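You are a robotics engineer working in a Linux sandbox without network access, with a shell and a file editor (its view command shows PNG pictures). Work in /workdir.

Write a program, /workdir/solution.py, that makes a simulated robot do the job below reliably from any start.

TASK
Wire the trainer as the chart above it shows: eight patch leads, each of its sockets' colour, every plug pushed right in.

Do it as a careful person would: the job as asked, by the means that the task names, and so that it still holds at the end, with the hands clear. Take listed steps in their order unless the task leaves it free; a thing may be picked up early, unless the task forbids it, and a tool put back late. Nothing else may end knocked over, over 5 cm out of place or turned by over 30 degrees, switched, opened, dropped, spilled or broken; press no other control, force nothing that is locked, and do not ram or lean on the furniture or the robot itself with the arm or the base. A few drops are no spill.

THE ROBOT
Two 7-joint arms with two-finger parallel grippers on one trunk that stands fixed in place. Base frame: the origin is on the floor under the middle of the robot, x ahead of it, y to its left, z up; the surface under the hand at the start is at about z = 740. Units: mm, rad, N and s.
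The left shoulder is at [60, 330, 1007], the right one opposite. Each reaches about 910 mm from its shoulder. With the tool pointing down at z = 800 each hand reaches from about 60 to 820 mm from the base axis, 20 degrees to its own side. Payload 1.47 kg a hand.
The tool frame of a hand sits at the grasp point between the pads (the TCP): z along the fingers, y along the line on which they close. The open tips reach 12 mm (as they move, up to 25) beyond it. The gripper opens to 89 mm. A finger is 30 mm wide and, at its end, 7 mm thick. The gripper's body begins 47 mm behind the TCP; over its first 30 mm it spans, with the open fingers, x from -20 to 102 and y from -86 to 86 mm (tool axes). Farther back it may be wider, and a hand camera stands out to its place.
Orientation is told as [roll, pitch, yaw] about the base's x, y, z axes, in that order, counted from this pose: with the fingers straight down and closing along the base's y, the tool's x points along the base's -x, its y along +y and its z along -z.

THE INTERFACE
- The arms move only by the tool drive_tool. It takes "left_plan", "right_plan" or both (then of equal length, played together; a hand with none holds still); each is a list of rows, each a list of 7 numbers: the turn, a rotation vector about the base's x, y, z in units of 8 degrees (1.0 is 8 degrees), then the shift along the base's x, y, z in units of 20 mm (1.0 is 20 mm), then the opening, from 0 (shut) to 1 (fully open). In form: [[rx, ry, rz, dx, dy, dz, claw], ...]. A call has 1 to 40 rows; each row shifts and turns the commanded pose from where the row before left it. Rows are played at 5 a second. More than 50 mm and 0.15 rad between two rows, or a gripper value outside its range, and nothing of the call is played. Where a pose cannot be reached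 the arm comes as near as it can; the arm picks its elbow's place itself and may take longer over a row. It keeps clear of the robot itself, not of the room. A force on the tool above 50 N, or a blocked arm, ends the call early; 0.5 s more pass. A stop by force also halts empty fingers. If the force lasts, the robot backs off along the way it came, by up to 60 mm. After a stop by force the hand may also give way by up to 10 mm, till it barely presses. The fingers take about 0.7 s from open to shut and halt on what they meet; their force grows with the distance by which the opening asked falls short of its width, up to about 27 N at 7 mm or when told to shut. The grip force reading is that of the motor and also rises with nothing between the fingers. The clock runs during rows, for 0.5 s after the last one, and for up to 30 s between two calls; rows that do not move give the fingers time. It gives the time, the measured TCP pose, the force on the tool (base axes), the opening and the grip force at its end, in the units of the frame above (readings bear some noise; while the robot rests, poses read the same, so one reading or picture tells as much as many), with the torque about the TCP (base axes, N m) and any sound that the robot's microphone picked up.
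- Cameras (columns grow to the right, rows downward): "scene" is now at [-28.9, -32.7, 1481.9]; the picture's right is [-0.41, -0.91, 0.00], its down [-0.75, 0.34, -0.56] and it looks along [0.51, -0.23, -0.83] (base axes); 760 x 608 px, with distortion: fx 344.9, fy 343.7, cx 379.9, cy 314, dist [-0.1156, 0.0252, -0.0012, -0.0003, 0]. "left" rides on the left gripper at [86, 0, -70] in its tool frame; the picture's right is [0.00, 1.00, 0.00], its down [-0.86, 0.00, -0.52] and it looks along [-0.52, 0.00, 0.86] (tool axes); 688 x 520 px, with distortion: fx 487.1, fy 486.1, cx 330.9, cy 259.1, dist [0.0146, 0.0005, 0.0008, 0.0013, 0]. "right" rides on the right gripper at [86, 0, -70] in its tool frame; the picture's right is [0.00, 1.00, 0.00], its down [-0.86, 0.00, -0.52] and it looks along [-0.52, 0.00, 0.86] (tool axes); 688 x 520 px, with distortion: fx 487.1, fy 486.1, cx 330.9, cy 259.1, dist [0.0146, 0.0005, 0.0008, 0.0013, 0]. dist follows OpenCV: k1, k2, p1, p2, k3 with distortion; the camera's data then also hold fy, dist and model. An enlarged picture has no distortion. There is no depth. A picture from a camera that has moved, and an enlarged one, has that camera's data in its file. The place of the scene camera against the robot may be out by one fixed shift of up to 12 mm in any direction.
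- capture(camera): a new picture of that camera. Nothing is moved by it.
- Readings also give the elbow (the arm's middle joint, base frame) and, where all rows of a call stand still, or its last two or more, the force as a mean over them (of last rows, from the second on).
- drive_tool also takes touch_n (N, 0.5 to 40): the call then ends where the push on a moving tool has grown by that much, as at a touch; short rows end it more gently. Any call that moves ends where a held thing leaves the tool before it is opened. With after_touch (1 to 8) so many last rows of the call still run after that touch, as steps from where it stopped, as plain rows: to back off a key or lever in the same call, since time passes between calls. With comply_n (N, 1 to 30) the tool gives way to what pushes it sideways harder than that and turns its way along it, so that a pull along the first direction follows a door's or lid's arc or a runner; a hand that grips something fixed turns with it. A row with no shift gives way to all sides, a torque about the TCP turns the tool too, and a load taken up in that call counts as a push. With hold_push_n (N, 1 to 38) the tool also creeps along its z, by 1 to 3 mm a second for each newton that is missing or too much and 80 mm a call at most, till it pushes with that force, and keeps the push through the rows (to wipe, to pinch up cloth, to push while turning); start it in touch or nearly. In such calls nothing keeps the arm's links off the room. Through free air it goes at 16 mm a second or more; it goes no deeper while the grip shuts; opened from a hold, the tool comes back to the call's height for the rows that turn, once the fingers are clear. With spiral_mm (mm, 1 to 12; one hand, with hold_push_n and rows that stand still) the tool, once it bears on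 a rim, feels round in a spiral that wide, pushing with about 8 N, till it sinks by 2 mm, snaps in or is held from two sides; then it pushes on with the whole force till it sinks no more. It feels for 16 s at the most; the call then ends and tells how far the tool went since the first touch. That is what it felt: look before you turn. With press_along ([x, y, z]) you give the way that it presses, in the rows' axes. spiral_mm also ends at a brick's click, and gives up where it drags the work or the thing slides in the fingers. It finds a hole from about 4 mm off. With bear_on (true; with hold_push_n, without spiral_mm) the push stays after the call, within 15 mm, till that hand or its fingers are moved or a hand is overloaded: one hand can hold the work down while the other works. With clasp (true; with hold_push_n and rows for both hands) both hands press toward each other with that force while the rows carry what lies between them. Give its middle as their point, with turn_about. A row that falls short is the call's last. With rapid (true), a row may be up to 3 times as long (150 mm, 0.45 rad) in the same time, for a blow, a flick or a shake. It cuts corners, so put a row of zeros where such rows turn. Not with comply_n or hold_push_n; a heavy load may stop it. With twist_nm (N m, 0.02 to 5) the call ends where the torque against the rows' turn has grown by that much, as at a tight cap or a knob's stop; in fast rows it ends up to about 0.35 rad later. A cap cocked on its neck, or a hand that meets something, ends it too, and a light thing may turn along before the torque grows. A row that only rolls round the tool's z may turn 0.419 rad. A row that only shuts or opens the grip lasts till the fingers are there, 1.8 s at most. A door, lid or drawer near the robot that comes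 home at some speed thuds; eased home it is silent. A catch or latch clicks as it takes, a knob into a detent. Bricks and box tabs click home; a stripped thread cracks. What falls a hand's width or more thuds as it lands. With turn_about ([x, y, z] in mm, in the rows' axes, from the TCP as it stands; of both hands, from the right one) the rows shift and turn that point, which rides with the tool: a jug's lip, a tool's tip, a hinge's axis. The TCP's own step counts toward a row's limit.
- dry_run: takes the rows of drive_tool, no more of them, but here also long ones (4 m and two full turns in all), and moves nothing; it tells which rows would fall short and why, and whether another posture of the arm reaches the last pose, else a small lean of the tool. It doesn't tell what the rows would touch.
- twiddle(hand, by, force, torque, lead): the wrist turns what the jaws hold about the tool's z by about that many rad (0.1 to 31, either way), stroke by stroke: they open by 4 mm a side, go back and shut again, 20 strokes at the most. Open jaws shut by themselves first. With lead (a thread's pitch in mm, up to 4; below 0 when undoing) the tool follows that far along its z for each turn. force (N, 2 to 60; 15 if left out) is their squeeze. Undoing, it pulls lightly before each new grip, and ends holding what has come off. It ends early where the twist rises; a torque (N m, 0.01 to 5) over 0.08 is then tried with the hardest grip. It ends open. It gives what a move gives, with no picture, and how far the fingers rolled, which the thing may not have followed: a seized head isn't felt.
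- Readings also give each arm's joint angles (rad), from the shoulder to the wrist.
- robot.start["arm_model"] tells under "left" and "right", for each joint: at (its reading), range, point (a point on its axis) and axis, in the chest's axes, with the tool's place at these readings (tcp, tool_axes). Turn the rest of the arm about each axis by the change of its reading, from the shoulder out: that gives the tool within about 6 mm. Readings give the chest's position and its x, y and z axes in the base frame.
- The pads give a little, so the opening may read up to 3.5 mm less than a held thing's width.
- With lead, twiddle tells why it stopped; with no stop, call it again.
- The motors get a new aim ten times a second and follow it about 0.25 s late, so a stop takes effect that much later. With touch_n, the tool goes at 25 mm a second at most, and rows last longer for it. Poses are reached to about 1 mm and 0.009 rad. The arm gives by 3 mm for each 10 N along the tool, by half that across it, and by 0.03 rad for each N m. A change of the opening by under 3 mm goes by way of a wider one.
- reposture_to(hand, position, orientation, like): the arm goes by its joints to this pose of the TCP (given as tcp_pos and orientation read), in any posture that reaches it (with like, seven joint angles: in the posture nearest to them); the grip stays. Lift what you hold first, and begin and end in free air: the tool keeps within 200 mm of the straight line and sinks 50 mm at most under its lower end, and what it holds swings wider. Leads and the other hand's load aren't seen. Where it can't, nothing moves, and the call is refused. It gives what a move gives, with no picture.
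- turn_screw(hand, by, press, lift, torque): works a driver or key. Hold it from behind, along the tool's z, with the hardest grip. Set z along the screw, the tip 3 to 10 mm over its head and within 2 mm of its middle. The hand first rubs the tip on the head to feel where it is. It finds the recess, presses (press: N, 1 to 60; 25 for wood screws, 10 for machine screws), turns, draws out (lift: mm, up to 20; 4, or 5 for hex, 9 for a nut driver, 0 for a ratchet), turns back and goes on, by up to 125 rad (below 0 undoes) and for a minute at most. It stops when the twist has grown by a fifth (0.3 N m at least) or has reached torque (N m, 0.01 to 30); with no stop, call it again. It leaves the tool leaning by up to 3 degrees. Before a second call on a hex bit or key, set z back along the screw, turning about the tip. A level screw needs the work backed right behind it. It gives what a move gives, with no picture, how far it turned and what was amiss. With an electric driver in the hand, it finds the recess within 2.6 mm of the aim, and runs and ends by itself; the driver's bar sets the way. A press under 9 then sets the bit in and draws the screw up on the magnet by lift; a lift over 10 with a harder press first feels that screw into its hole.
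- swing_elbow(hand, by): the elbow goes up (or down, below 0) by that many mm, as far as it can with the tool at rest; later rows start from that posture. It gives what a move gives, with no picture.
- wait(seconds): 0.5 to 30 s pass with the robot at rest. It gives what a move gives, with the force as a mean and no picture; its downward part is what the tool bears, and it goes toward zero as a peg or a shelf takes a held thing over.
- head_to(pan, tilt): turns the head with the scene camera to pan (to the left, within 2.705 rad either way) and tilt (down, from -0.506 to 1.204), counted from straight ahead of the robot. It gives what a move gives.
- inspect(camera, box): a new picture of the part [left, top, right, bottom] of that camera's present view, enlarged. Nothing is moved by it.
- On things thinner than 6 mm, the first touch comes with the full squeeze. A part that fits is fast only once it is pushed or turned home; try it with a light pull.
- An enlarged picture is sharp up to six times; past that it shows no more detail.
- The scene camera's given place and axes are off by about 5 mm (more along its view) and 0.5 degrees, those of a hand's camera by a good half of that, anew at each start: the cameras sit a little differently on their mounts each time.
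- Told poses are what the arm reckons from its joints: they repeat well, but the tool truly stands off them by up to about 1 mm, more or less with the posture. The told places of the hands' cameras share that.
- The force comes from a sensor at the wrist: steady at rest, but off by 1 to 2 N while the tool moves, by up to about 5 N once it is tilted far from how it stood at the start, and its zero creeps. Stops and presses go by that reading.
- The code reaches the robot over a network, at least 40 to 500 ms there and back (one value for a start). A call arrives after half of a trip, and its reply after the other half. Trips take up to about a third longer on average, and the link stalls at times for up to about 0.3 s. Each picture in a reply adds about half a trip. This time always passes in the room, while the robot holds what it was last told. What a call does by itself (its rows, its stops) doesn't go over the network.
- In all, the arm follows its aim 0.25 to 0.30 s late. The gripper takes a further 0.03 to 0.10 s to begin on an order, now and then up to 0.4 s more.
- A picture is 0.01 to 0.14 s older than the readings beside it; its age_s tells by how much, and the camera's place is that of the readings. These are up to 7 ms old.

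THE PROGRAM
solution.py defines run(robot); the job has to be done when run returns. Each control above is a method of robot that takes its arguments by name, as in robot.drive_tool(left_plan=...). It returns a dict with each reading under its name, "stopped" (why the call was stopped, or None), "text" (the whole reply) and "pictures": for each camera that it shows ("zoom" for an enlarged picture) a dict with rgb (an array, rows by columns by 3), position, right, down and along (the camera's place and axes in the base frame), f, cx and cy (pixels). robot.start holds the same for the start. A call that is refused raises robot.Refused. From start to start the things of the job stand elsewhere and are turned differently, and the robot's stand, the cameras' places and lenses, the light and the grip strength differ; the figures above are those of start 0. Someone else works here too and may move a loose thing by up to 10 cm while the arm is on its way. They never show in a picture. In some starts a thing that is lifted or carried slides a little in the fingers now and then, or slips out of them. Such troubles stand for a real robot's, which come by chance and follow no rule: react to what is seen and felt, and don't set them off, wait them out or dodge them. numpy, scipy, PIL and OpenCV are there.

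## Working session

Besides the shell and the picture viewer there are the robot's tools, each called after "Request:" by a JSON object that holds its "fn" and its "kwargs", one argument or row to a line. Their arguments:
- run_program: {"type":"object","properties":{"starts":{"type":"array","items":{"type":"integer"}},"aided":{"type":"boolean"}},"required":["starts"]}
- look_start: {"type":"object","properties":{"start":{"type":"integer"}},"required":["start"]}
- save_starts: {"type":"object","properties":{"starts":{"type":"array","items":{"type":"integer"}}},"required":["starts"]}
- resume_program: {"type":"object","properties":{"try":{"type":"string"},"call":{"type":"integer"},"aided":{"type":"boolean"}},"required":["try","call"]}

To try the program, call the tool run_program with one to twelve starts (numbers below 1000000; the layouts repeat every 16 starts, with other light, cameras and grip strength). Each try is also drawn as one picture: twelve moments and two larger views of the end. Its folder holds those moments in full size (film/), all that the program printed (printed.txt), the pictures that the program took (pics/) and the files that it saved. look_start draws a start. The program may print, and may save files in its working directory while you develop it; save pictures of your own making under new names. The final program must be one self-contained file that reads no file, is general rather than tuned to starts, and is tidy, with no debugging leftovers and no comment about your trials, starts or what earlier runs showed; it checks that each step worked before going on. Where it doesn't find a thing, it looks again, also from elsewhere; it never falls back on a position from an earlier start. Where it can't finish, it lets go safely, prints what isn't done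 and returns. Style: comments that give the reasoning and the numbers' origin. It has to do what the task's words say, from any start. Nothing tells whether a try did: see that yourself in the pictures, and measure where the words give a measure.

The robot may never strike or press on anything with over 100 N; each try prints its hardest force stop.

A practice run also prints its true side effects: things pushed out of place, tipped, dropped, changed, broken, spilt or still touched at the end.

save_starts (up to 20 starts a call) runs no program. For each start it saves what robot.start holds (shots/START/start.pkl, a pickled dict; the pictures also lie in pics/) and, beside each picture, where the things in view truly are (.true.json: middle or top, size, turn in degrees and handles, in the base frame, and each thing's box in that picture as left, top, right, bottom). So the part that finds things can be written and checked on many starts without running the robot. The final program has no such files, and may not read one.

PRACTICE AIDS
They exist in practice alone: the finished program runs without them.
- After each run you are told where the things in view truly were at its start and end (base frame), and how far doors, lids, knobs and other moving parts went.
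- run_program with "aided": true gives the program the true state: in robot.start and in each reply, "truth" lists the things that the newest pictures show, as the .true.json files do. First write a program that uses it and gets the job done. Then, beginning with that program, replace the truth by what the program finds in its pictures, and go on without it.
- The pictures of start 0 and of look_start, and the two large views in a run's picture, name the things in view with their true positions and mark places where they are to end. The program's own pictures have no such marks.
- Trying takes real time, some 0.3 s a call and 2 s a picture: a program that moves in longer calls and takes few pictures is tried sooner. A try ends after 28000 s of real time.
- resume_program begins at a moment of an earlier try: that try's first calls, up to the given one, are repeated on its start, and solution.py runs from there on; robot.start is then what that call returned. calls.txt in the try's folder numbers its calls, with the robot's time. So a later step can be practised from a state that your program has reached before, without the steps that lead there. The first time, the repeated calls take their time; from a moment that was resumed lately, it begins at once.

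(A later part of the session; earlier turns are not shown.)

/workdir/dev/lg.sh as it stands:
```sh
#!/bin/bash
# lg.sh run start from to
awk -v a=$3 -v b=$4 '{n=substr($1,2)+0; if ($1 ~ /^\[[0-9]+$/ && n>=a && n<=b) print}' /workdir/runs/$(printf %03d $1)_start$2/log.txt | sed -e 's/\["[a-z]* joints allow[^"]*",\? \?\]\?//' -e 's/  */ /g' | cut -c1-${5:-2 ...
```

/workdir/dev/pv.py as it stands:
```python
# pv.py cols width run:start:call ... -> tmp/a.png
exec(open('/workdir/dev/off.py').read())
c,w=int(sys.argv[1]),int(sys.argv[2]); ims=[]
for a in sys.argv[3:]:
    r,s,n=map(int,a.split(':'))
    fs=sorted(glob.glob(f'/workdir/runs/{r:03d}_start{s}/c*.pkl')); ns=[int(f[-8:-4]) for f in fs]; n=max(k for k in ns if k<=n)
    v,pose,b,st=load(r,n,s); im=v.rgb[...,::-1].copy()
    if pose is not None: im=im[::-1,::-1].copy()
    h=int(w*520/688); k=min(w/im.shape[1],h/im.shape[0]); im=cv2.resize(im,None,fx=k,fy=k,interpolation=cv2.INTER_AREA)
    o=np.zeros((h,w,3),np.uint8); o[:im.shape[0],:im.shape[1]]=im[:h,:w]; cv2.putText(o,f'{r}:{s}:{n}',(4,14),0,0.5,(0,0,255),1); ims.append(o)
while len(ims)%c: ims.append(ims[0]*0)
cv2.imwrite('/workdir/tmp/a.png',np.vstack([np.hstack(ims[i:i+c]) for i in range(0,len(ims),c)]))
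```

View /workdir/tmp/a.png

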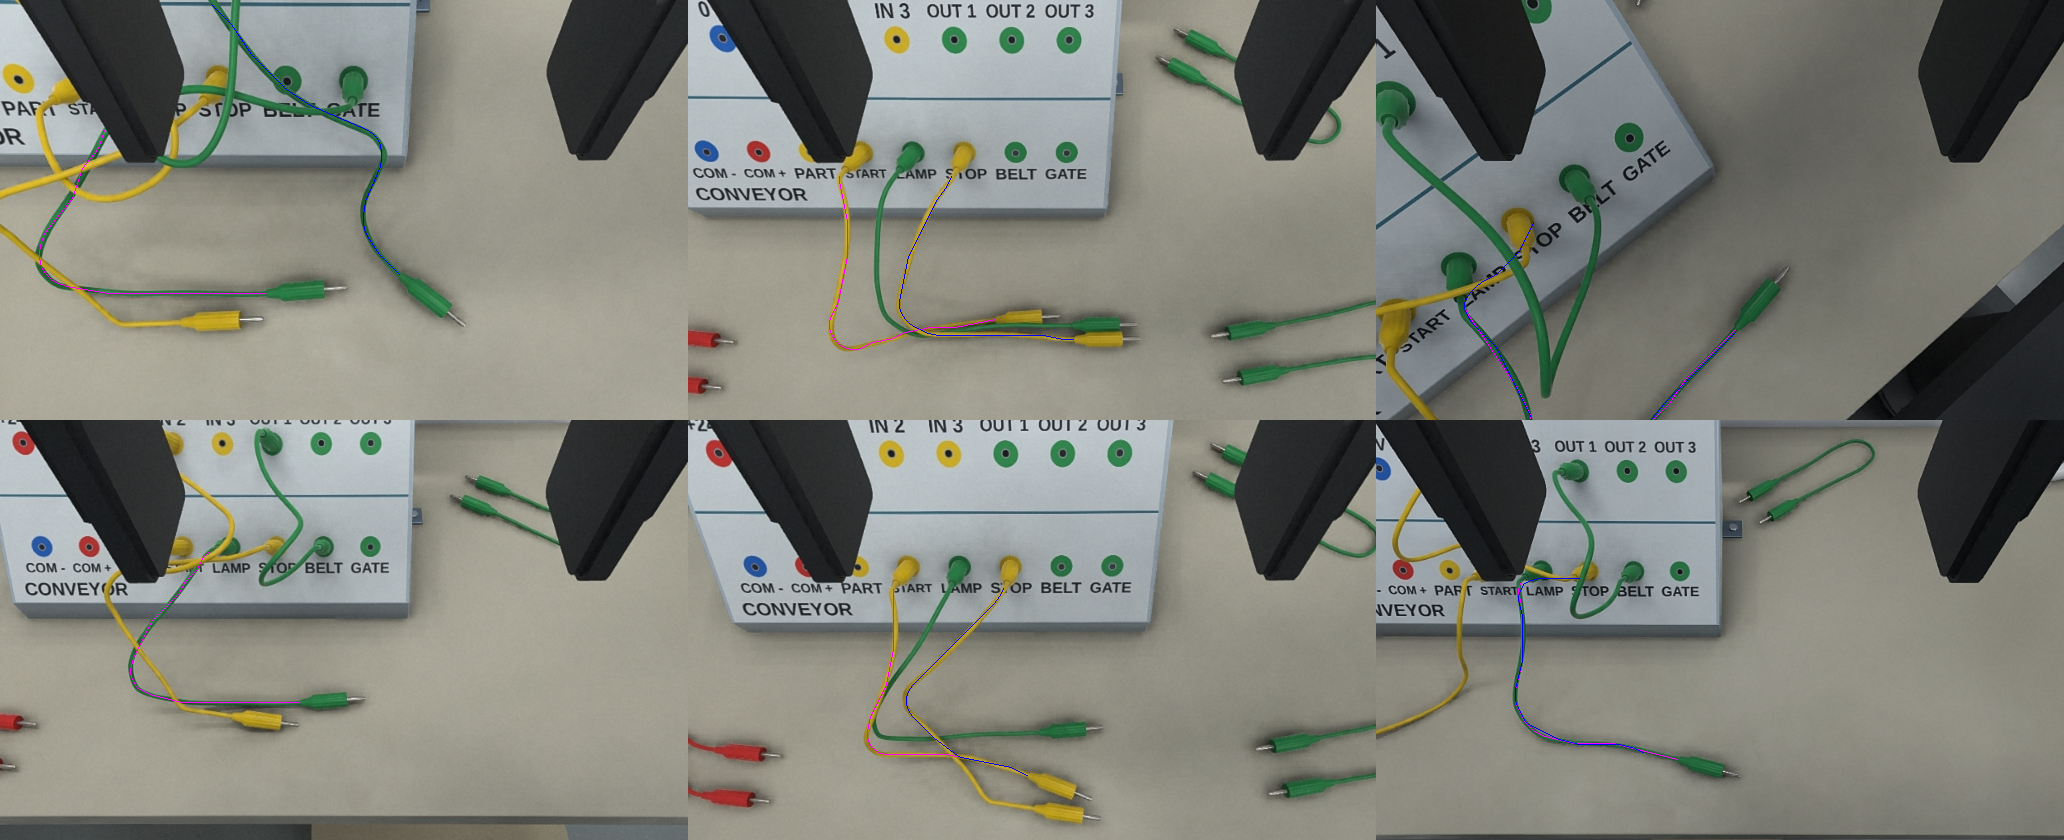

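```bash
cd /workdir && cat > tmp/t22.py <<'EOF'
import re,glob,sys,numpy as np
num=lambda s:[float(x) for x in re.findall(r'-?\d+\.?\d*',s)]
rows={}
for f in sorted(glob.glob(f'/workdir/runs/{int(sys.argv[1]):03d}_start*/log.txt')):
    s=f.split('start')[1][:-8]; cur=None; lay={}
    for l in open(f):
        m=re.search(r'=== lead (\d+) (\d+) (\S+)',l)
        if m: cur=int(m[2])
        m=re.search(r'\] lay \[(.*?)\] (\S+) \[(.*?)\] \[(.*?)\] heading \[(.*?)\]',l)
        if m: lay[cur]=(num(m[3]),num(m[4]),float(m[2]),num(m[5]))
        m=re.search(r'take (left|right)',l)
        if m: hand=m[1][0]
        m=re.search(r'free plug (\d+) \[(.*?)\] \[(.*?)\] expected',l)
        if m and int(m[1]) in lay and cur==int(m[1]):
            k=int(m[1]); p,pin,c,h=lay.pop(k); q=num(m[2]); qp=num(m[3]); y=(3.5-(k-8))*42; sg=np.sign(pin[1])
            rows.setdefault(k,[]).append(f"{s}{hand}{'+' if sg>0 else '-'}h{np.degrees(np.arctan2(h[1],h[0])):.0f} x{p[0]:.0f}>{q[0]:.0f} y{(p[1]-y)*sg:.0f}>{(q[1]-y)*sg:.0f} a{np.degrees(np.arctan2(-pin[0],pin[1]*sg)):.0f}>{np.degrees(np.arctan2(-qp[0],qp[1]*sg)):.0f}")
for k in (11,12,13,14,15,10,9,8):
    print('B',k); r=rows[k]
    for i in range(0,len(r),3): print('   ',' | '.join(x.ljust(42) for x in r[i:i+3]))
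EOF
python tmp/t22.py 20
```

```text
B 11
    48r+h90 x-195>-138 y172>165 a-0>-15        | 49l-h-90 x-176>-158 y201>150 a15>-7        | 50l+h-45 x-176>-202 y201>205 a15>17       
    51l-h-45 x-195>-203 y142>155 a-0>7         | 52l+h-45 x-195>-204 y172>206 a-0>13        | 53l-h-45 x-195>-199 y172>150 a0>9         
    54l+h-90 x-195>-179 y172>153 a0>4          | 55l-h-45 x-206>-225 y111>115 a15>15        | 56l-h-45 x-195>-190 y112>111 a0>7         
    57l+h-45 x-195>-178 y172>167 a0>6          | 58l+h-45 x-180>-173 y202>170 a0>5          | 59l+h-45 x-195>-189 y172>161 a-0>10       
B 12
    48r+h45 x-195>-181 y172>153 a-0>22         | 49r-h45 x-195>-166 y202>175 a0>-1          | 50l-h-45 x-195>-202 y172>166 a-0>15       
    51r-h90 x-176>-133 y171>201 a15>-10        | 52l+h-0 x-206>-210 y111>98 a15>-1          | 53r-h45 x-165>-177 y202>220 a0>10         
    54r-h45 x-195>-178 y202>202 a-0>9          | 55r-h45 x-206>-203 y111>139 a15>14         | 56r-h45 x-176>-175 y201>161 a15>7         
    57r-h0 x-195>-190 y172>157 a-0>-18         | 58r-h90 x-206>-204 y111>143 a15>10         | 59r-h90 x-206>-193 y111>161 a15>14        
B 13
    48r-h45 x-180>-169 y112>135 a0>2           | 49r-h45 x-195>-176 y172>134 a0>-0          | 50r-h90 x-161>-160 y171>176 a15>16        
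    51r-h90 x-206>-224 y171>121 a15>30         | 52r-h45 x-195>-181 y172>163 a0>7           | 53r-h90 x-150>-110 y202>235 a0>-26        
    54r-h45 x-161>-178 y201>221 a15>10         | 55r-h45 x-191>-212 y171>198 a15>20         | 56r-h90 x-161>-133 y201>127 a15>-1        
    57r-h90 x-150>-93 y172>101 a-0>-21         | 58r-h90 x-165>-155 y202>168 a-0>-1         | 59r-h45 x-150>-155 y172>205 a0>-8         
B 14
    48r-h90 x-165>-168 y202>161 a0>3           | 49r-h45 x-150>-168 y202>220 a0>7           | 50l-h-90 x-165>-162 y202>178 a-0>0        
    51r-h90 x-176>-108 y201>59 a15>-16         | 52r-h90 x-165>-156 y202>169 a0>-1          | 53r-h45 x-161>-180 y201>209 a15>7         
    54r-h45 x-180>-168 y202>165 a-0>5          | 55r-h90 x-165>-158 y202>166 a0>4           | 56r-h45 x-150>-152 y202>167 a0>-1         
    57r-h45 x-165>-180 y202>215 a-0>11         | 58r-h90 x-180>-156 y202>169 a-0>-1         | 59r-h45 x-165>-184 y202>212 a0>11         
B 15
    48r-h90 x-165>-165 y202>169 a0>2           | 49r-h45 x-195>-189 y172>163 a0>9           | 50r-h90 x-176>-167 y201>170 a15>3         
    51r-h90 x-165>-116 y202>130 a-0>23         | 52r-h90 x-165>-104 y202>145 a0>2           | 53r-h90 x-176>-185 y201>169 a15>9         
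    54r-h45 x-150>-141 y202>174 a-0>-5         | 55r-h90 x-165>-145 y202>161 a0>-4          | 56r-h45 x-165>-149 y202>169 a0>-2         
    57r-h45 x-165>-160 y202>169 a-0>1          | 58r-h90 x-180>-160 y202>171 a-0>1          | 59r-h90 x-165>-123 y202>190 a0>32         
B 10
    48l+h-90 x-195>-188 y202>165 a-0>-1        | 49l+h-45 x-176>-183 y201>202 a15>-1        | 50l+h-45 x-176>-170 y201>167 a15>3        
    51l+h-45 x-195>-185 y202>171 a0>7          | 52l+h-45 x-161>-172 y201>170 a15>4         | 53l+h-45 x-161>-168 y201>174 a15>1        
    54l+h-45 x-195>-186 y202>184 a0>3          | 55l+h-90 x-161>-147 y201>177 a15>-3        | 56l+h-45 x-150>-157 y202>170 a-0>1        
    57l+h-45 x-195>-177 y202>215 a0>3          | 58l-h-45 x-195>-205 y172>126 a-0>9         | 59l-h-45 x-195>-202 y172>169 a0>11        
B 9
    48l+h-90 x-195>-199 y172>154 a-0>-3        | 49l+h-45 x-195>-203 y172>201 a-0>13        | 50l+h-45 x-165>-165 y202>169 a0>3         
    51l+h-45 x-195>-191 y172>212 a0>18         | 52l+h-90 x-165>-168 y202>148 a-0>-1        | 53l+h-45 x-165>-183 y202>206 a-0>4        
    54l+h-45 x-180>-187 y202>217 a0>9          | 55l+h-45 x-165>-177 y202>219 a-0>9         | 56l+h-45 x-195>-199 y172>208 a-0>14       
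    57l+h-45 x-165>-152 y202>157 a0>-4         | 58l+h-45 x-195>-195 y172>158 a0>12         | 59l+h-45 x-195>-201 y172>209 a-0>10       
B 8
    48l+h-90 x-176>-165 y201>174 a15>0         | 49l+h-45 x-161>-163 y201>185 a15>0         | 50l+h-45 x-195>-188 y202>164 a0>10        
    51l+h-45 x-161>-162 y201>170 a15>1         | 52l+h-45 x-161>-178 y201>175 a15>1         | 53l+h-90 x-150>-154 y202>173 a-0>-1       
    54l+h-45 x-161>-169 y201>169 a15>2         | 55l-h-90 x-195>-186 y202>155 a0>5          | 56l+h-45 x-161>-176 y201>168 a15>6        
    57l+h-90 x-195>-130 y172>108 a0>31         | 58l+h-45 x-150>-153 y202>170 a0>-2         | 59l+h-45 x-161>-173 y201>167 a15>5        
```

```bash
cd /workdir && grep -H -E "heard.*pop" runs/0{16,17,18,19,20}_start*/log.txt | sed -E 's/runs\///; s/\/log.txt//; s/ q \[[^]]*\]//; s/  */ /g' | cut -c1-150; echo; grep -h -B2 "didn't close on" runs/0{18,19,20}_start*/log.txt | grep -E "drive_tool" | awk 'NR%2==1' | sed -E 's/.* w ([0-9.]*).*/\1/' | tr '\n' ' '; echo; dev/lg.sh 20 54 68 74 200 | grep -v "way in"; dev/lg.sh 20 57 70 74 200 | grep -v "way in"
```

```text
018_start35:[548 982s 1906r] reposture_to left 2.2s 6.7r [533.6 176.7 872.2] F [ 0.8 2.4 -1.8] w 26.0 stopped (left hand): the arm was blocked; the co
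018_start36:[709 1189s 2203r] reposture_to left 2.8s 7.7r [525.1 176.6 977. ] F [ 2. 3.4 -1.5] w 12.1 ['heard: pop', 'stops so far: 1, the hardest at 
020_start49:[367 708s 1285r] reposture_to right 1.3s 3.8r [ 387.6 -186.2 955.8] F [-1.2 0.8 -0.1] w 33.3 stopped (right hand): the force on the tool p
020_start53:[655 1158s 2400r] reposture_to left 3.3s 10.6r [482.8 160.5 978.8] F [-0.5 -0.5 -0.8] w 12.0 ['heard: pop']

0.0 1.1 1.6 0.0 12.0 0.0 7.5 0.0 0.0 2.5 2.7 2.4 10.0 2.0 0.0 9.9 9.6 4.1 0.0 0.0 0.0 0.0 4.0 2.7 10.0 4.5 0.0 9.9 2.0 2.9 2.9 2.3 
[68 136s 207r] at hand 0.9 0.0 -0 score 0.94
[69 136s 209r] drive_tool right 1.6s 1.5r [ 326.6 -283.7 769.2] F [0.3 0.1 0.6] w 12.0 q [ 1.94 -0.43 -2.39 2.58 -2.55 -0.41 -2.33] 
[69 137s 209r] closed 19.0 12.0
[70 137s 211r] drive_tool right 1.0s 1.9r [ 326.8 -283.7 793.6] F [ 0.3 -0.1 -0.5] w 12.0 q [ 1.9 -0.33 -2.33 2.58 -2.52 -0.5 -2.31] 
[71 138s 239r] drive_tool right 14.2s 28.3r [ 346.1 -219. 1086.3] F [ 0.2 0.1 -0.2] w 12.0 q [ 1.89 0.5 -2.32 2.13 -2.27 -1.54 -1.9 ] 
[72 152s 246r] drive_tool right 3.1s 7.0r [ 352.3 -322.7 1086.2] F [ 0.4 0.1 -0.1] w 12.0 q [ 1.72 0.54 -2.5 2.2 -2.3 -1.48 -1.76] 
[73 156s 255r] drive_tool right 4.4s 9.3r [351.5 -88.6 920. ] F [ 0.2 0. -0.1] w 12.0 q [ 2.08 0.91 -1.99 2.56 -1.71 -1.14 -1.51] 
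[73 160s 255r] swivel inf 0.0 [ 2.08 0.91 -1.99 2.56 -1.71 -1.14 -1.51] [ 1.77 -1.21 -1.44 2.46 2.48 -0.35 1.58]
[73 160s 255r] SETBACK the right hand can't be turned with the lead in it
[73 160s 257r] SETBACK the right hand can't lay its plug flat
[74 160s 263r] drive_tool right 3.1s 7.3r [336.2 -88.3 920. ] F [ 0.5 -0.2 -0.2] w 12.0 q [ 2.14 0.94 -2.03 2.6 -1.72 -1.15 -1.49] 
[70 142s 207r] drive_tool right 1.4s 2.3r [ 468.6 -237.1 793.7] F [-0.7 0.3 0. ] w 12.1 q [ 2.49 -0.25 -2.46 2.42 0.64 0.64 1.01] 
[71 144s 236r] drive_tool right 14.4s 29.4r [ 428.1 -173.3 1085.6] F [-0.4 0. -0.2] w 12.1 q [ 2.49 0.44 -2.54 2.11 0.76 1.51 1.34] 
[72 158s 245r] drive_tool right 3.6s 8.7r [ 403.5 -230.9 1085.8] F [-0.8 0.5 -0.4] w 12.1 q [ 2.4 0.93 -2.63 2.44 0.9 1.38 1.89] 
[73 162s 255r] drive_tool right 5.0s 10.1r [435.3 -61.4 918.6] F [-0.8 0.2 0.1] w 12.1 q [ 2.39 0.81 -1.86 2.5 1.41 0.84 1.98] 
[73 167s 255r] swivel inf 0.0 [ 2.39 0.81 -1.86 2.5 1.41 0.84 1.98] [-0.29 0.52 0.19 2.18 -1.7 -0.99 -0.38]
[73 167s 255r] SETBACK the right hand can't be turned with the lead in it
[73 167s 257r] SETBACK the right hand can't lay its plug flat
[74 167s 260r] drive_tool right 2.7s 5.1r [435.9 -61.4 920.9] F [-0.6 0.4 -0.1] w 12.1 q [ 2.39 0.82 -1.87 2.5 1.41 0.85 1.98] 
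```

```bash
cd /workdir && python dev/pv.py 4 430 20:58:386 20:58:392 20:58:400 20:58:412 20:58:434 20:58:443 20:51:541 20:53:628 20:50:600 20:50:972 20:59:464 20:59:473; dev/lg.sh 20 58 383 445 150 | grep -E "at hand|follow|closed|take|SETB|change"
```

```text
[383 746s 1451r] change grip [-0.15 -0.63 0.76]
[386 749s 1458r] at hand -1.9 0.2 -17 score 0.76
[386 749s 1458r] follow -4.0 -0.0 -17
[389 752s 1467r] at hand -13.0 0.3 0 score 0.76
[389 752s 1467r] follow -15.0 0.3 0
[392 756s 1473r] at hand 3.8 1.1 0 score 0.89
[394 758s 1479r] SETBACK the fingers didn't close on the yellow lead alone
[402 772s 1497r] take left yellow [-163.07 261.36 6.5 ] [0.19 0.98 0. ] Grip(slant=60.0, twist=0, behind=19.0, opening=26.0) (0.0, 0.0) 0.146942506154
[409 784s 1515r] at hand -8.3 0.1 -4 score 0.85
[409 784s 1515r] follow -10.3 0.0 -4
[412 788s 1520r] at hand 4.1 1.9 -1 score 0.87
[414 791s 1527r] SETBACK the fingers didn't close on the yellow lead alone
[421 800s 1541r] take left yellow [-160.14 262.65 6.5 ] [0.22 0.97 0. ] Grip(slant=90, twist=0, behind=19.0, opening=26.0) (0.0, 0.0) 0.88172150430455
[427 810s 1554r] at hand 0.0 1.0 -0 score 1.00
[428 812s 1556r] closed 19.0 12.7
[431 822s 1579r] change grip [ 1. -0.07 0.56]
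[434 824s 1587r] at hand -14.1 -2.2 12 score 0.85
[434 824s 1587r] follow -16.1 -1.9 12
[437 827s 1597r] at hand -8.4 -0.8 7 score 0.89
[437 827s 1597r] follow -10.4 -0.7 7
[440 830s 1606r] at hand -8.2 -1.9 17 score 0.79
[440 830s 1606r] follow -10.2 -1.6 17
[443 834s 1614r] at hand 3.3 0.9 5 score 0.77
[445 836s 1618r] SETBACK the fingers didn't close on the yellow lead alone
```

View /workdir/tmp/a.png

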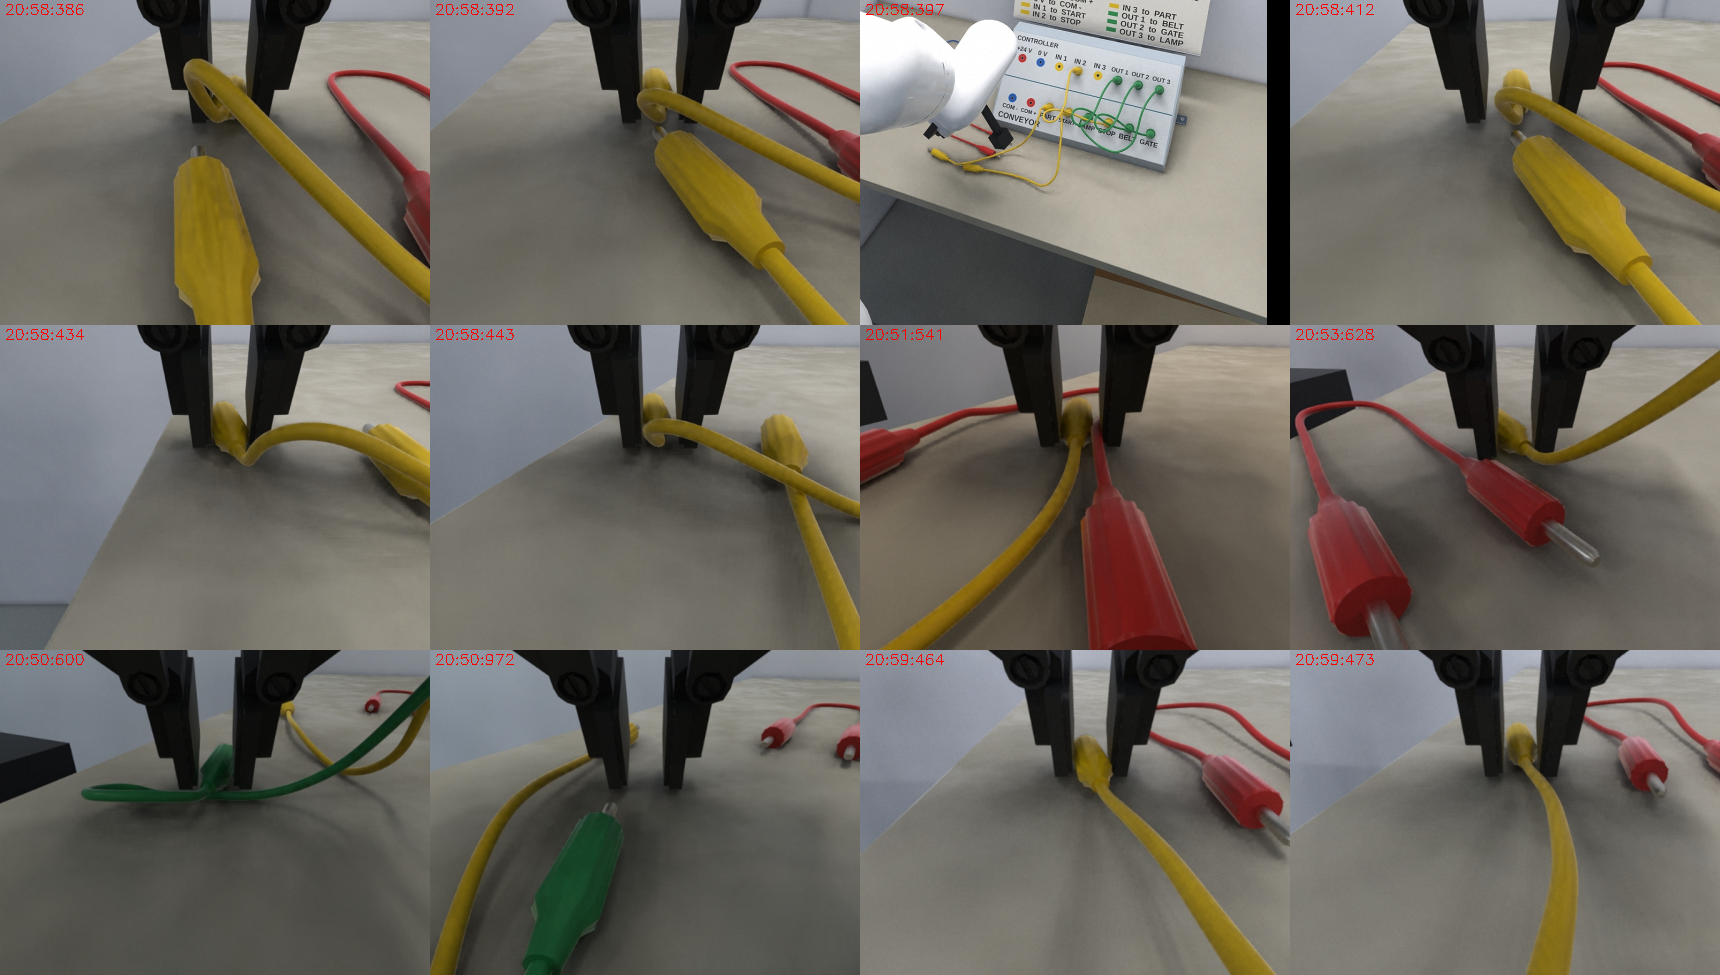

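```bash
cd /workdir && wc -l src/*.py && sed -n 1,330p src/60_job.py
```

```text
   115 src/10_geometry.py
   138 src/20_arm.py
   143 src/30_camera.py
   141 src/40_trainer.py
   282 src/45_plugs.py
   304 src/50_rig.py
   285 src/55_plans.py
   944 src/60_job.py
  2352 total
# How a lead is handled on the way to its first socket: the arm's plan, the poses that lift the lead,
# carry it over and lay its free plug down, and that plug as it is to lie.
Laying = namedtuple("Laying", "cost plan lift over lay free")


class Lead:
    """One line of the chart."""

    def __init__(self, upper, lower, colour):
        self.upper, self.lower, self.colour = upper, lower, colour
        # Once finished, it hangs in a loop over these lower sockets, and a plug put in there
        # afterwards would pinch its cord. So it waits for them with one plug on the bench.
        self.span = set(range(min(lower, upper + 8), max(lower, upper + 8) + 1))
        self.free = None        # its plug on the bench, as last seen or as it was laid
        self.setbacks = 0


class Job:
    """Each lead is lifted by one plug, which goes into the lower socket; on the way there its other
    plug is laid in front of the trainer, from where it is later taken to the upper socket. So one
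    hand is enough for a lead, and the two take turns."""

    def __init__(self, robot):
        self.rig = Rig(robot)
        self.litter = Litter()
        self.colours, self.leads = [None] * 16, []
        self.plugged = set()        # sockets that have their plug
        self.begun = []             # leads in the order in which they were laid out
        self.failed = []            # (plug as it lay, grip) of each try to take one that failed
        self.missed = []            # ways into sockets that failed
        self.tried = []             # places to which plugs have been moved
        self.grip, self.held = USUAL, None      # the last grip, and its plug in the tool's axes
        self.near = {}              # hand: the bench frame as its camera last saw it from close by
        self.trouble = None         # the last setback

    @property
    def bench(self):
        return self.rig.bench

    def anchor(self, lead):
        """The socket of a lead that has just one plug in, else None."""
        ends = self.plugged & {lead.upper, lead.lower}
        return ends.pop() if len(ends) == 1 else None

    def waiting(self, colour=None):
        return [lead for lead in self.begun if self.anchor(lead) is not None and colour in (None, lead.colour)]

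    def owned(self, plug):
        return any(plug.matches(lead.free) for lead in self.waiting())

    def set_plugged(self, sockets):
        """A cord arcs out of its plug, and a finished lead's loop stands about 85 mm off the face."""
        self.plugged = sockets
        spheres = [(SOCKETS[s] + 60 * FACE_N, 40) for s in sockets] + [
            ((SOCKETS[lead.upper] + SOCKETS[lead.lower]) / 2 + [-85, 0, 25], 60)
            for lead in self.leads if {lead.upper, lead.lower} <= sockets]
        self.rig.cords = np.array([[*self.bench.point(centre), radius] for centre, radius in spheres]).reshape(-1, 4)

    # ---- finding the trainer and reading the chart ----

    def wide_views(self):
        """Pictures in which to seek the trainer, from more and more places."""
        rig = self.rig
        view = View(rig.robot.start["pictures"]["scene"])
        middle = [*view.size * 0.25, *view.size * 0.75]
        yield view
        yield rig.zoom(middle)
        for hand in HANDS:
            yield rig.look(hand)
        for hand in HANDS:
            # The hands start high over the bench, and may be what hides it.
            rig.drive(hand, [shifted(rig.pose(hand), [-30, 130 * SIDE[hand], 20])])
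            yield rig.look(hand)
        yield rig.zoom(middle)
        for tilt in (0.9, 0.6):
            for pan in (0.0, 0.45, -0.45, 0.9, -0.9):
                rig.call("head_to", pan=pan, tilt=tilt)
                yield rig.zoom(middle)

    def note_colours(self, view, bench):
        self.colours = [new or old for old, new in zip(self.colours, socket_colours(view, bench))]

    def find_bench(self):
        """Find the trainer roughly, then to a millimetre with a hand's camera."""
        rig = self.rig
        rough = next((b for b in (find_trainer(v, BENCH_Z) for v in self.wide_views()) if b), None)
        if rough is None:
            raise Setback("the trainer isn't in sight")
        rig.bench = Bench([*rough.origin[:2], BENCH_Z], rough.yaw)
        first = HANDS[int(rough.origin[1] < 0)]
        for (distance, aside), hand in itertools.product(((420, 30), (470, 70)), (first, OTHER[first])):
            self.begin(hand)
            view = rig.look_at(hand, self.bench.point([-60, aside * SIDE[hand], 50]), distance, (30, 15, 45), 40)
            bench = view and find_trainer(view, BENCH_Z)
            if bench:
                self.note_colours(view, bench)
                rig.bench = refit_bench(bench, [(view, ring_pixels(view, bench, self.colours))])
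                self.litter.note(view, self.bench, ())
                DEV_log("bench", self.bench.origin, np.degrees(self.bench.yaw))  # DEV
                return
        raise Setback("no hand's camera could make out the sockets")

    def scene_view(self, corners):
        """An enlarged picture of these bench-frame points, with the head turned to them."""
        rig, corners = self.rig, self.bench.point(corners)
        way = corners.mean(0) - View(rig.robot.start["pictures"]["scene"]).eye
        rig.call("head_to", pan=float(np.arctan2(way[1], way[0])),
                 tilt=float(min(1.2, np.arctan2(-way[2], np.hypot(*way[:2])))))
        view = View(rig.picture("scene"))
        uv = view.project(corners)
        return rig.zoom([*np.maximum(uv.min(0) - 8, 0), *np.minimum(uv.max(0) + 8, view.size)])

    def learn_chart(self):
        for hand in HANDS:
            self.park(hand)
        corners = [(x, y, z) for x, z in ((BOX_FRONT, 20), (BENCH_BACK, 440)) for y in (-CHART_SIDE, CHART_SIDE)]
        for hand in (None,) + HANDS:
            if hand is None:
                view = self.scene_view(corners)
                # The scene camera's place is too uncertain to go by the bench frame of the hands.
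                bench = find_trainer(view, BENCH_Z) or self.bench
            else:
                self.begin(hand)
                view = self.rig.look_at(hand, self.bench.point(CHART_FOOT + 90 * CHART_UP), 500, (60, 50, 70))
                bench = self.bench
            if view:
                self.note_colours(view, bench)
                self.leads = [Lead(upper, lower, self.colours[lower]) for upper, lower in read_chart(view, bench, self.colours)]
                if self.leads:
                    return
        raise Setback("the chart can't be read")

    # ---- taking turns ----

    def park(self, hand):
        """Put a hand high up at its own side, out of the other one's way and out of the picture."""
        if hand not in self.rig.parked and self.rig.reach(hand, [
                ((self.bench.point([x, y * SIDE[hand], 350]), TOOL_DOWN), (560 - y) / 80 + abs(x + 150) / 150)
                for x in (-60, -150, -260) for y in (560, 490, 420)]):
            self.rig.parked.add(hand)

    def begin(self, hand):
        self.park(OTHER[hand])
        self.rig.parked.discard(hand)

    def hands(self, y=0.0):
        """The hands, the better one first for work at this y of the bench frame: near the middle
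        that which is out, else that of the side."""
        return sorted(HANDS, key=lambda hand: 200 * (hand in self.rig.parked) - y * SIDE[hand])

    def go(self, hand, poses, speed=150.0, **options):
        """Drive through the poses, and make sure that the tool got there."""
        rig = self.rig
        if not rig.drive(hand, poses, speed, **options):
            raise Setback("the %s hand was stopped: %s" % (hand, rig.now["stopped"]))
        position, axes = rig.pose(hand)
        if np.linalg.norm(position - poses[-1][0]) > 6 or angle_between(axes, poses[-1][1]) > 0.06:
            raise Setback("the %s hand fell short of its pose" % hand)

    def holding(self, hand):
        """A plug's 13 mm read as about 12 between the pads."""
        return self.rig.claw[hand] == 0 and self.rig.width(hand) > 9

    def check_hold(self, hand):
        if not self.holding(hand):
            raise Setback("the %s plug slipped out of the fingers" % self.held.colour)

    # ---- plugs on the bench ----

    def survey(self, spot, distance=440, **options):
        """Look at a part of the bench. Returns the picture and the plugs that lie there."""
        view = None
        for hand in self.hands(spot[1]):
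            if view is None:
                self.begin(hand)
                view = self.rig.look_at(hand, self.bench.point([*spot, 0]), distance, **options)
        found = self.litter.note(view, self.bench, self.plugged) if view else []
        DEV_log("survey", np.round(spot), " ".join("%s(%d,%d) %.2f c%d/%d" % (p.colour[0], *self.bench.local(p.face)[:2], p.outline, *crowding(p)) for p in found))  # DEV
        return view, found

    def hand_room(self, pose):
        """How far the gripper's body and camera stay from the plugs that are in, and their cords' first stretch."""
        centres, radii = map(np.array, zip(*Arm.HAND_BALLS[:-2]))
        plugs = self.bench.point(SOCKETS[list(self.plugged), None] + np.outer([20, 40, 60], FACE_N)).reshape(-1, 1, 3)
        return (np.linalg.norm(pose[0] + centres @ pose[1].T - plugs, axis=2) - radii).min(initial=np.inf)

    def failures(self, plug, grip=None):
        """How often it has failed to take a plug as it lies now, by this grip or by any."""
        return sum(plug.matches(other, 8) and (grip is None or grip[:3] == tried[:3]) for other, tried in self.failed)

    def grips(self, plug, kinds=USUAL_GRIPS):
        """The grips of these kinds that have room round a lying plug, as (cost, grip), best first."""
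        slants, twists, behinds = kinds
        found = []
        for slant, twist in itertools.product(slants, twists):
            options = []
            for behind, opening in itertools.product(behinds, (OPEN, NARROW)):
                grip = Grip(slant, twist, behind)
                # Turned by a degree, the 30 mm of a pad need 0.6 mm more room for the plug.
                grip = grip._replace(opening=opening + 0.6 * abs(skew(grip)))
                cords, high = crowding(plug, grip)
                if high < 8 and bite(grip) > 9 and not self.failures(plug, grip):
                    options.append((cords / 12 + (opening < OPEN) / 2 + abs(slant - slants[0]) / 30 + abs(skew(grip)) / 12
                                    + (twist > 90) + 2 * askew(grip) + abs(behind - GRIP_BEHIND) / 25 + self.under_loops(plug.at(behind)), grip))
            found += sorted(options)[:1]
        return sorted(o for o in found if o[0] < 7 or kinds is ANY_GRIPS)

    def under_loops(self, point):
        """A cost for fingers that come down where the loops of finished leads may hang over the bench."""
        x, y, _ = self.bench.local(point)
        near = any({lead.upper, lead.lower} <= self.plugged and abs(y - SOCKETS[[lead.upper, lead.lower], 1].mean()) < 90
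                   for lead in self.leads)
        return near * np.clip((x + 170) / 20, 0, 2.5)

    def plan_taking(self, hand, plug, grip, onward=()):
        """A plan from over a lying plug, round it, and on through further poses."""
        grasp = grasp_pose(plug, self.bench, grip)
        if min(self.hand_room(shifted(grasp, height * UP)) for height in (0, 35, 70)) < 12:
            return Plan.none(hand)
        return self.rig.plan(hand, [hover_pose(grasp), shifted(grasp, 75 * UP), grasp, *onward])

    def look_closely(self, hand, plug):
        """A lying plug as seen from just over it. Its own cord may stand up between it and the camera;
        a step to the side then uncovers it."""
        rig, hover, sightings = self.rig, self.rig.aim[hand], []
        for aside in (0, 14, -14):
            if aside:
                self.go(hand, [shifted(hover, aside * hover[1][:, 1] + 10 * UP)], 80)
            view = rig.look(hand)
            sightings += [p for p in lying_plugs(view, self.bench, self.plugged, [plug.colour]) if p.matches(plug)]
            DEV_log("close look", [((p.face - plug.face)[:2].round(1).tolist(), round(p.outline, 2)) for p in sightings])  # DEV
            if any(p.outline > 0.6 for p in sightings):
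                break
        if not sightings and coloured(view, plug, [plug.colour]) < 0.9:
            raise Setback("the %s plug isn't where it was" % plug.colour)
        return max(sightings, key=lambda p: p.outline, default=plug)

    def take(self, plug, grip, plan, cord=False):
        """Pick up a lying plug, or a stretch of cord, till it is clear of the bench."""
        rig, hand = self.rig, plan.hand
        self.begin(hand)
        self.failed.append((plug, grip))
        DEV_log("take", hand, plug.colour, self.bench.local(plug.face), plug.pin, grip, crowding(plug, grip), plan.cost)  # DEV
        if abs(rig.claw[hand] * FULL_OPEN - grip.opening) > 1:
            rig.grip(hand, grip.opening)
        if not rig.travel(hand, plan.first, plan.costs):
            raise Setback("no way to the %s plug" % plug.colour)
        plug = plug if cord else self.look_closely(hand, plug)
        grasp = grasp_pose(plug, self.bench, grip)
        # Straight down, so that the camera doesn't shove the plug along by its cord, and by feel,
        # since a finger may get into a hanging loop.
        self.go(hand, [shifted(grasp, 75 * UP)], 110)
        if not rig.drive(hand, [shifted(grasp, 8 * UP)], 25, touch_n=4.0) and rig.pose(hand)[0][2] - grasp[0][2] > 9:
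            raise Setback("the fingers came down on something")
        self.close_on(hand, plug, grip, cord)
        self.failed.pop()

    def touch_down(self, hand, plug, grip, blind):
        """From just over the bench: feel for it, with the fingers round a plug. Returns their pose and the
        grip that they will get there. The cord may pull the plug along, or shove it as the camera presses
        on it. Then they follow; where it keeps drawing back, they make do with a hold nearer its face."""
        rig = self.rig
        for shortest in (-7, -7, -14, -14):
            grasp = grasp_pose(plug, self.bench, grip)
            rig.drive(hand, [shifted(grasp, -5 * UP)], 15, touch_n=2.0)
            off = rig.pose(hand)[0] - grasp[0]
            DEV_log("touch", off)  # DEV
            likely = Plug(plug.colour, plug.face + np.clip(off, -2, 2.5), plug.pin)
            seen = not blind and plug_at_hand(rig.look(hand), likely) or likely
            # A plug that sits well is seen 2 mm ahead of its place from a slant of 60 degrees, give or take 2.
            ahead, aside = np.array([plug.pin, np.cross(UP, plug.pin)]) @ (seen.at(grip.behind) - likely.at(grip.behind))
            ahead -= 4 * np.cos(np.radians(grip.slant)) * (seen is not likely)
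            turned = np.degrees(np.arcsin(np.cross(plug.pin, seen.pin)[2]))
            # Too far ahead, a plug that is turned would be caught by its cone, and stay turned.
            if shortest < ahead < 4.5 - abs(turned) / 3 and abs(aside) < 4.5 and abs(turned) < 13:
                if off[2] > 5.5:
                    raise Setback("the fingers came down on something")
                return grasp, grip._replace(behind=grip.behind + ahead * (ahead < -4.5))
            if ahead < -20 and rig.width(hand) < RELEASE:       # its face has to get back in between the pads
                rig.grip(hand, NARROW)
            plug = Plug(plug.colour, plug.at(-ahead - 2) + aside * np.cross(UP, plug.pin), plug.pin).turned(
                turned - np.clip(turned, -6, 6), grip.behind)
            DEV_log("follow %.1f %.1f %.0f" % (ahead, aside, turned))  # DEV
            height = (off[2] + 4) * UP
            rig.drive(hand, [shifted(grasp, height), shifted(grasp_pose(plug, self.bench, grip), height)], 25, touch_n=4.0)
        raise Setback("the %s plug keeps sliding from between the fingers" % plug.colour)

    def close_on(self, hand, plug, grip, cord=False):
        """From just over the bench: shut the fingers on a plug or a cord, and lift it clear."""
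        rig = self.rig
        grasp, grip = self.touch_down(hand, plug, grip, blind=cord or grip.twist != 0 or grip.slant > 90)
        rig.grip(hand, 0)
        # On a plug's cone they would close further, and on a plug and a cord less far.
        if not (1 < rig.width(hand) < 5.5 if cord else 11.2 < rig.width(hand) < 14):
            rig.grip(hand, grip.opening)
            raise Setback("the fingers didn't close on the %s lead alone" % plug.colour)
        self.grip, self.held = grip, usual_hold(plug.colour, grip)
        DEV_log("closed", round(grip.behind, 1), rig.width(hand))  # DEV
        self.go(hand, [shifted(grasp, 25 * UP)], 80)

    def put_down(self, hand, grasp):
        """Lower the held plug from just over this pose, let it go and back off."""
        rig = self.rig
        rig.drive(hand, [shifted(grasp, -3 * UP)], 20, touch_n=2.0)
        rig.grip(hand, min(OPEN, self.grip.opening))
        self.go(hand, [shifted(rig.aim[hand], 60 * UP), hover_pose(grasp)], 120)

    def change_grip(self, hand, place):
        """The hand leans as for the usual grip, just over the place, and holds the plug pin up. Set its tail
        down and loosen the fingers, so that it drops flat between them; then take it anew. They stay close
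        round it meanwhile, since a cord with a kink would spring it round."""
        self.rig.drive(hand, [shifted(grasp_pose(place, self.bench), -5 * UP)], 15, touch_n=2.0)
        DEV_log("change grip", self.rig.pose(hand)[0] - grasp_pose(place, self.bench)[0])  # DEV
        self.rig.grip(hand, CAGE)
        self.close_on(hand, place, USUAL)

    def carry(self, hand, plug, poses):
        """Carry a plug that has just been taken, and feel for its cord. If that is caught, or plugged
        in after all, the plug is put back. A lead weighs next to nothing, and a socket holds 10 N."""
        rig, passed = self.rig, [self.rig.aim[hand], *poses]
        try:
            self.go(hand, poses, 125, touch_n=6.0)
        except Setback:
            if self.holding(hand):
                self.failed += [(plug, self.grip)] * 2
                leg = np.argmin([min(np.linalg.norm(p[0] - rig.aim[hand][0]) + 100 * angle_between(p[1], rig.aim[hand][1])
                                     for p in line_of_poses(a, b, 3)) for a, b in zip(passed, passed[1:])])
                self.go(hand, passed[leg::-1], 80, touch_n=15.0)
                self.put_down(hand, shifted(passed[0], -25 * UP))
            raise
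```

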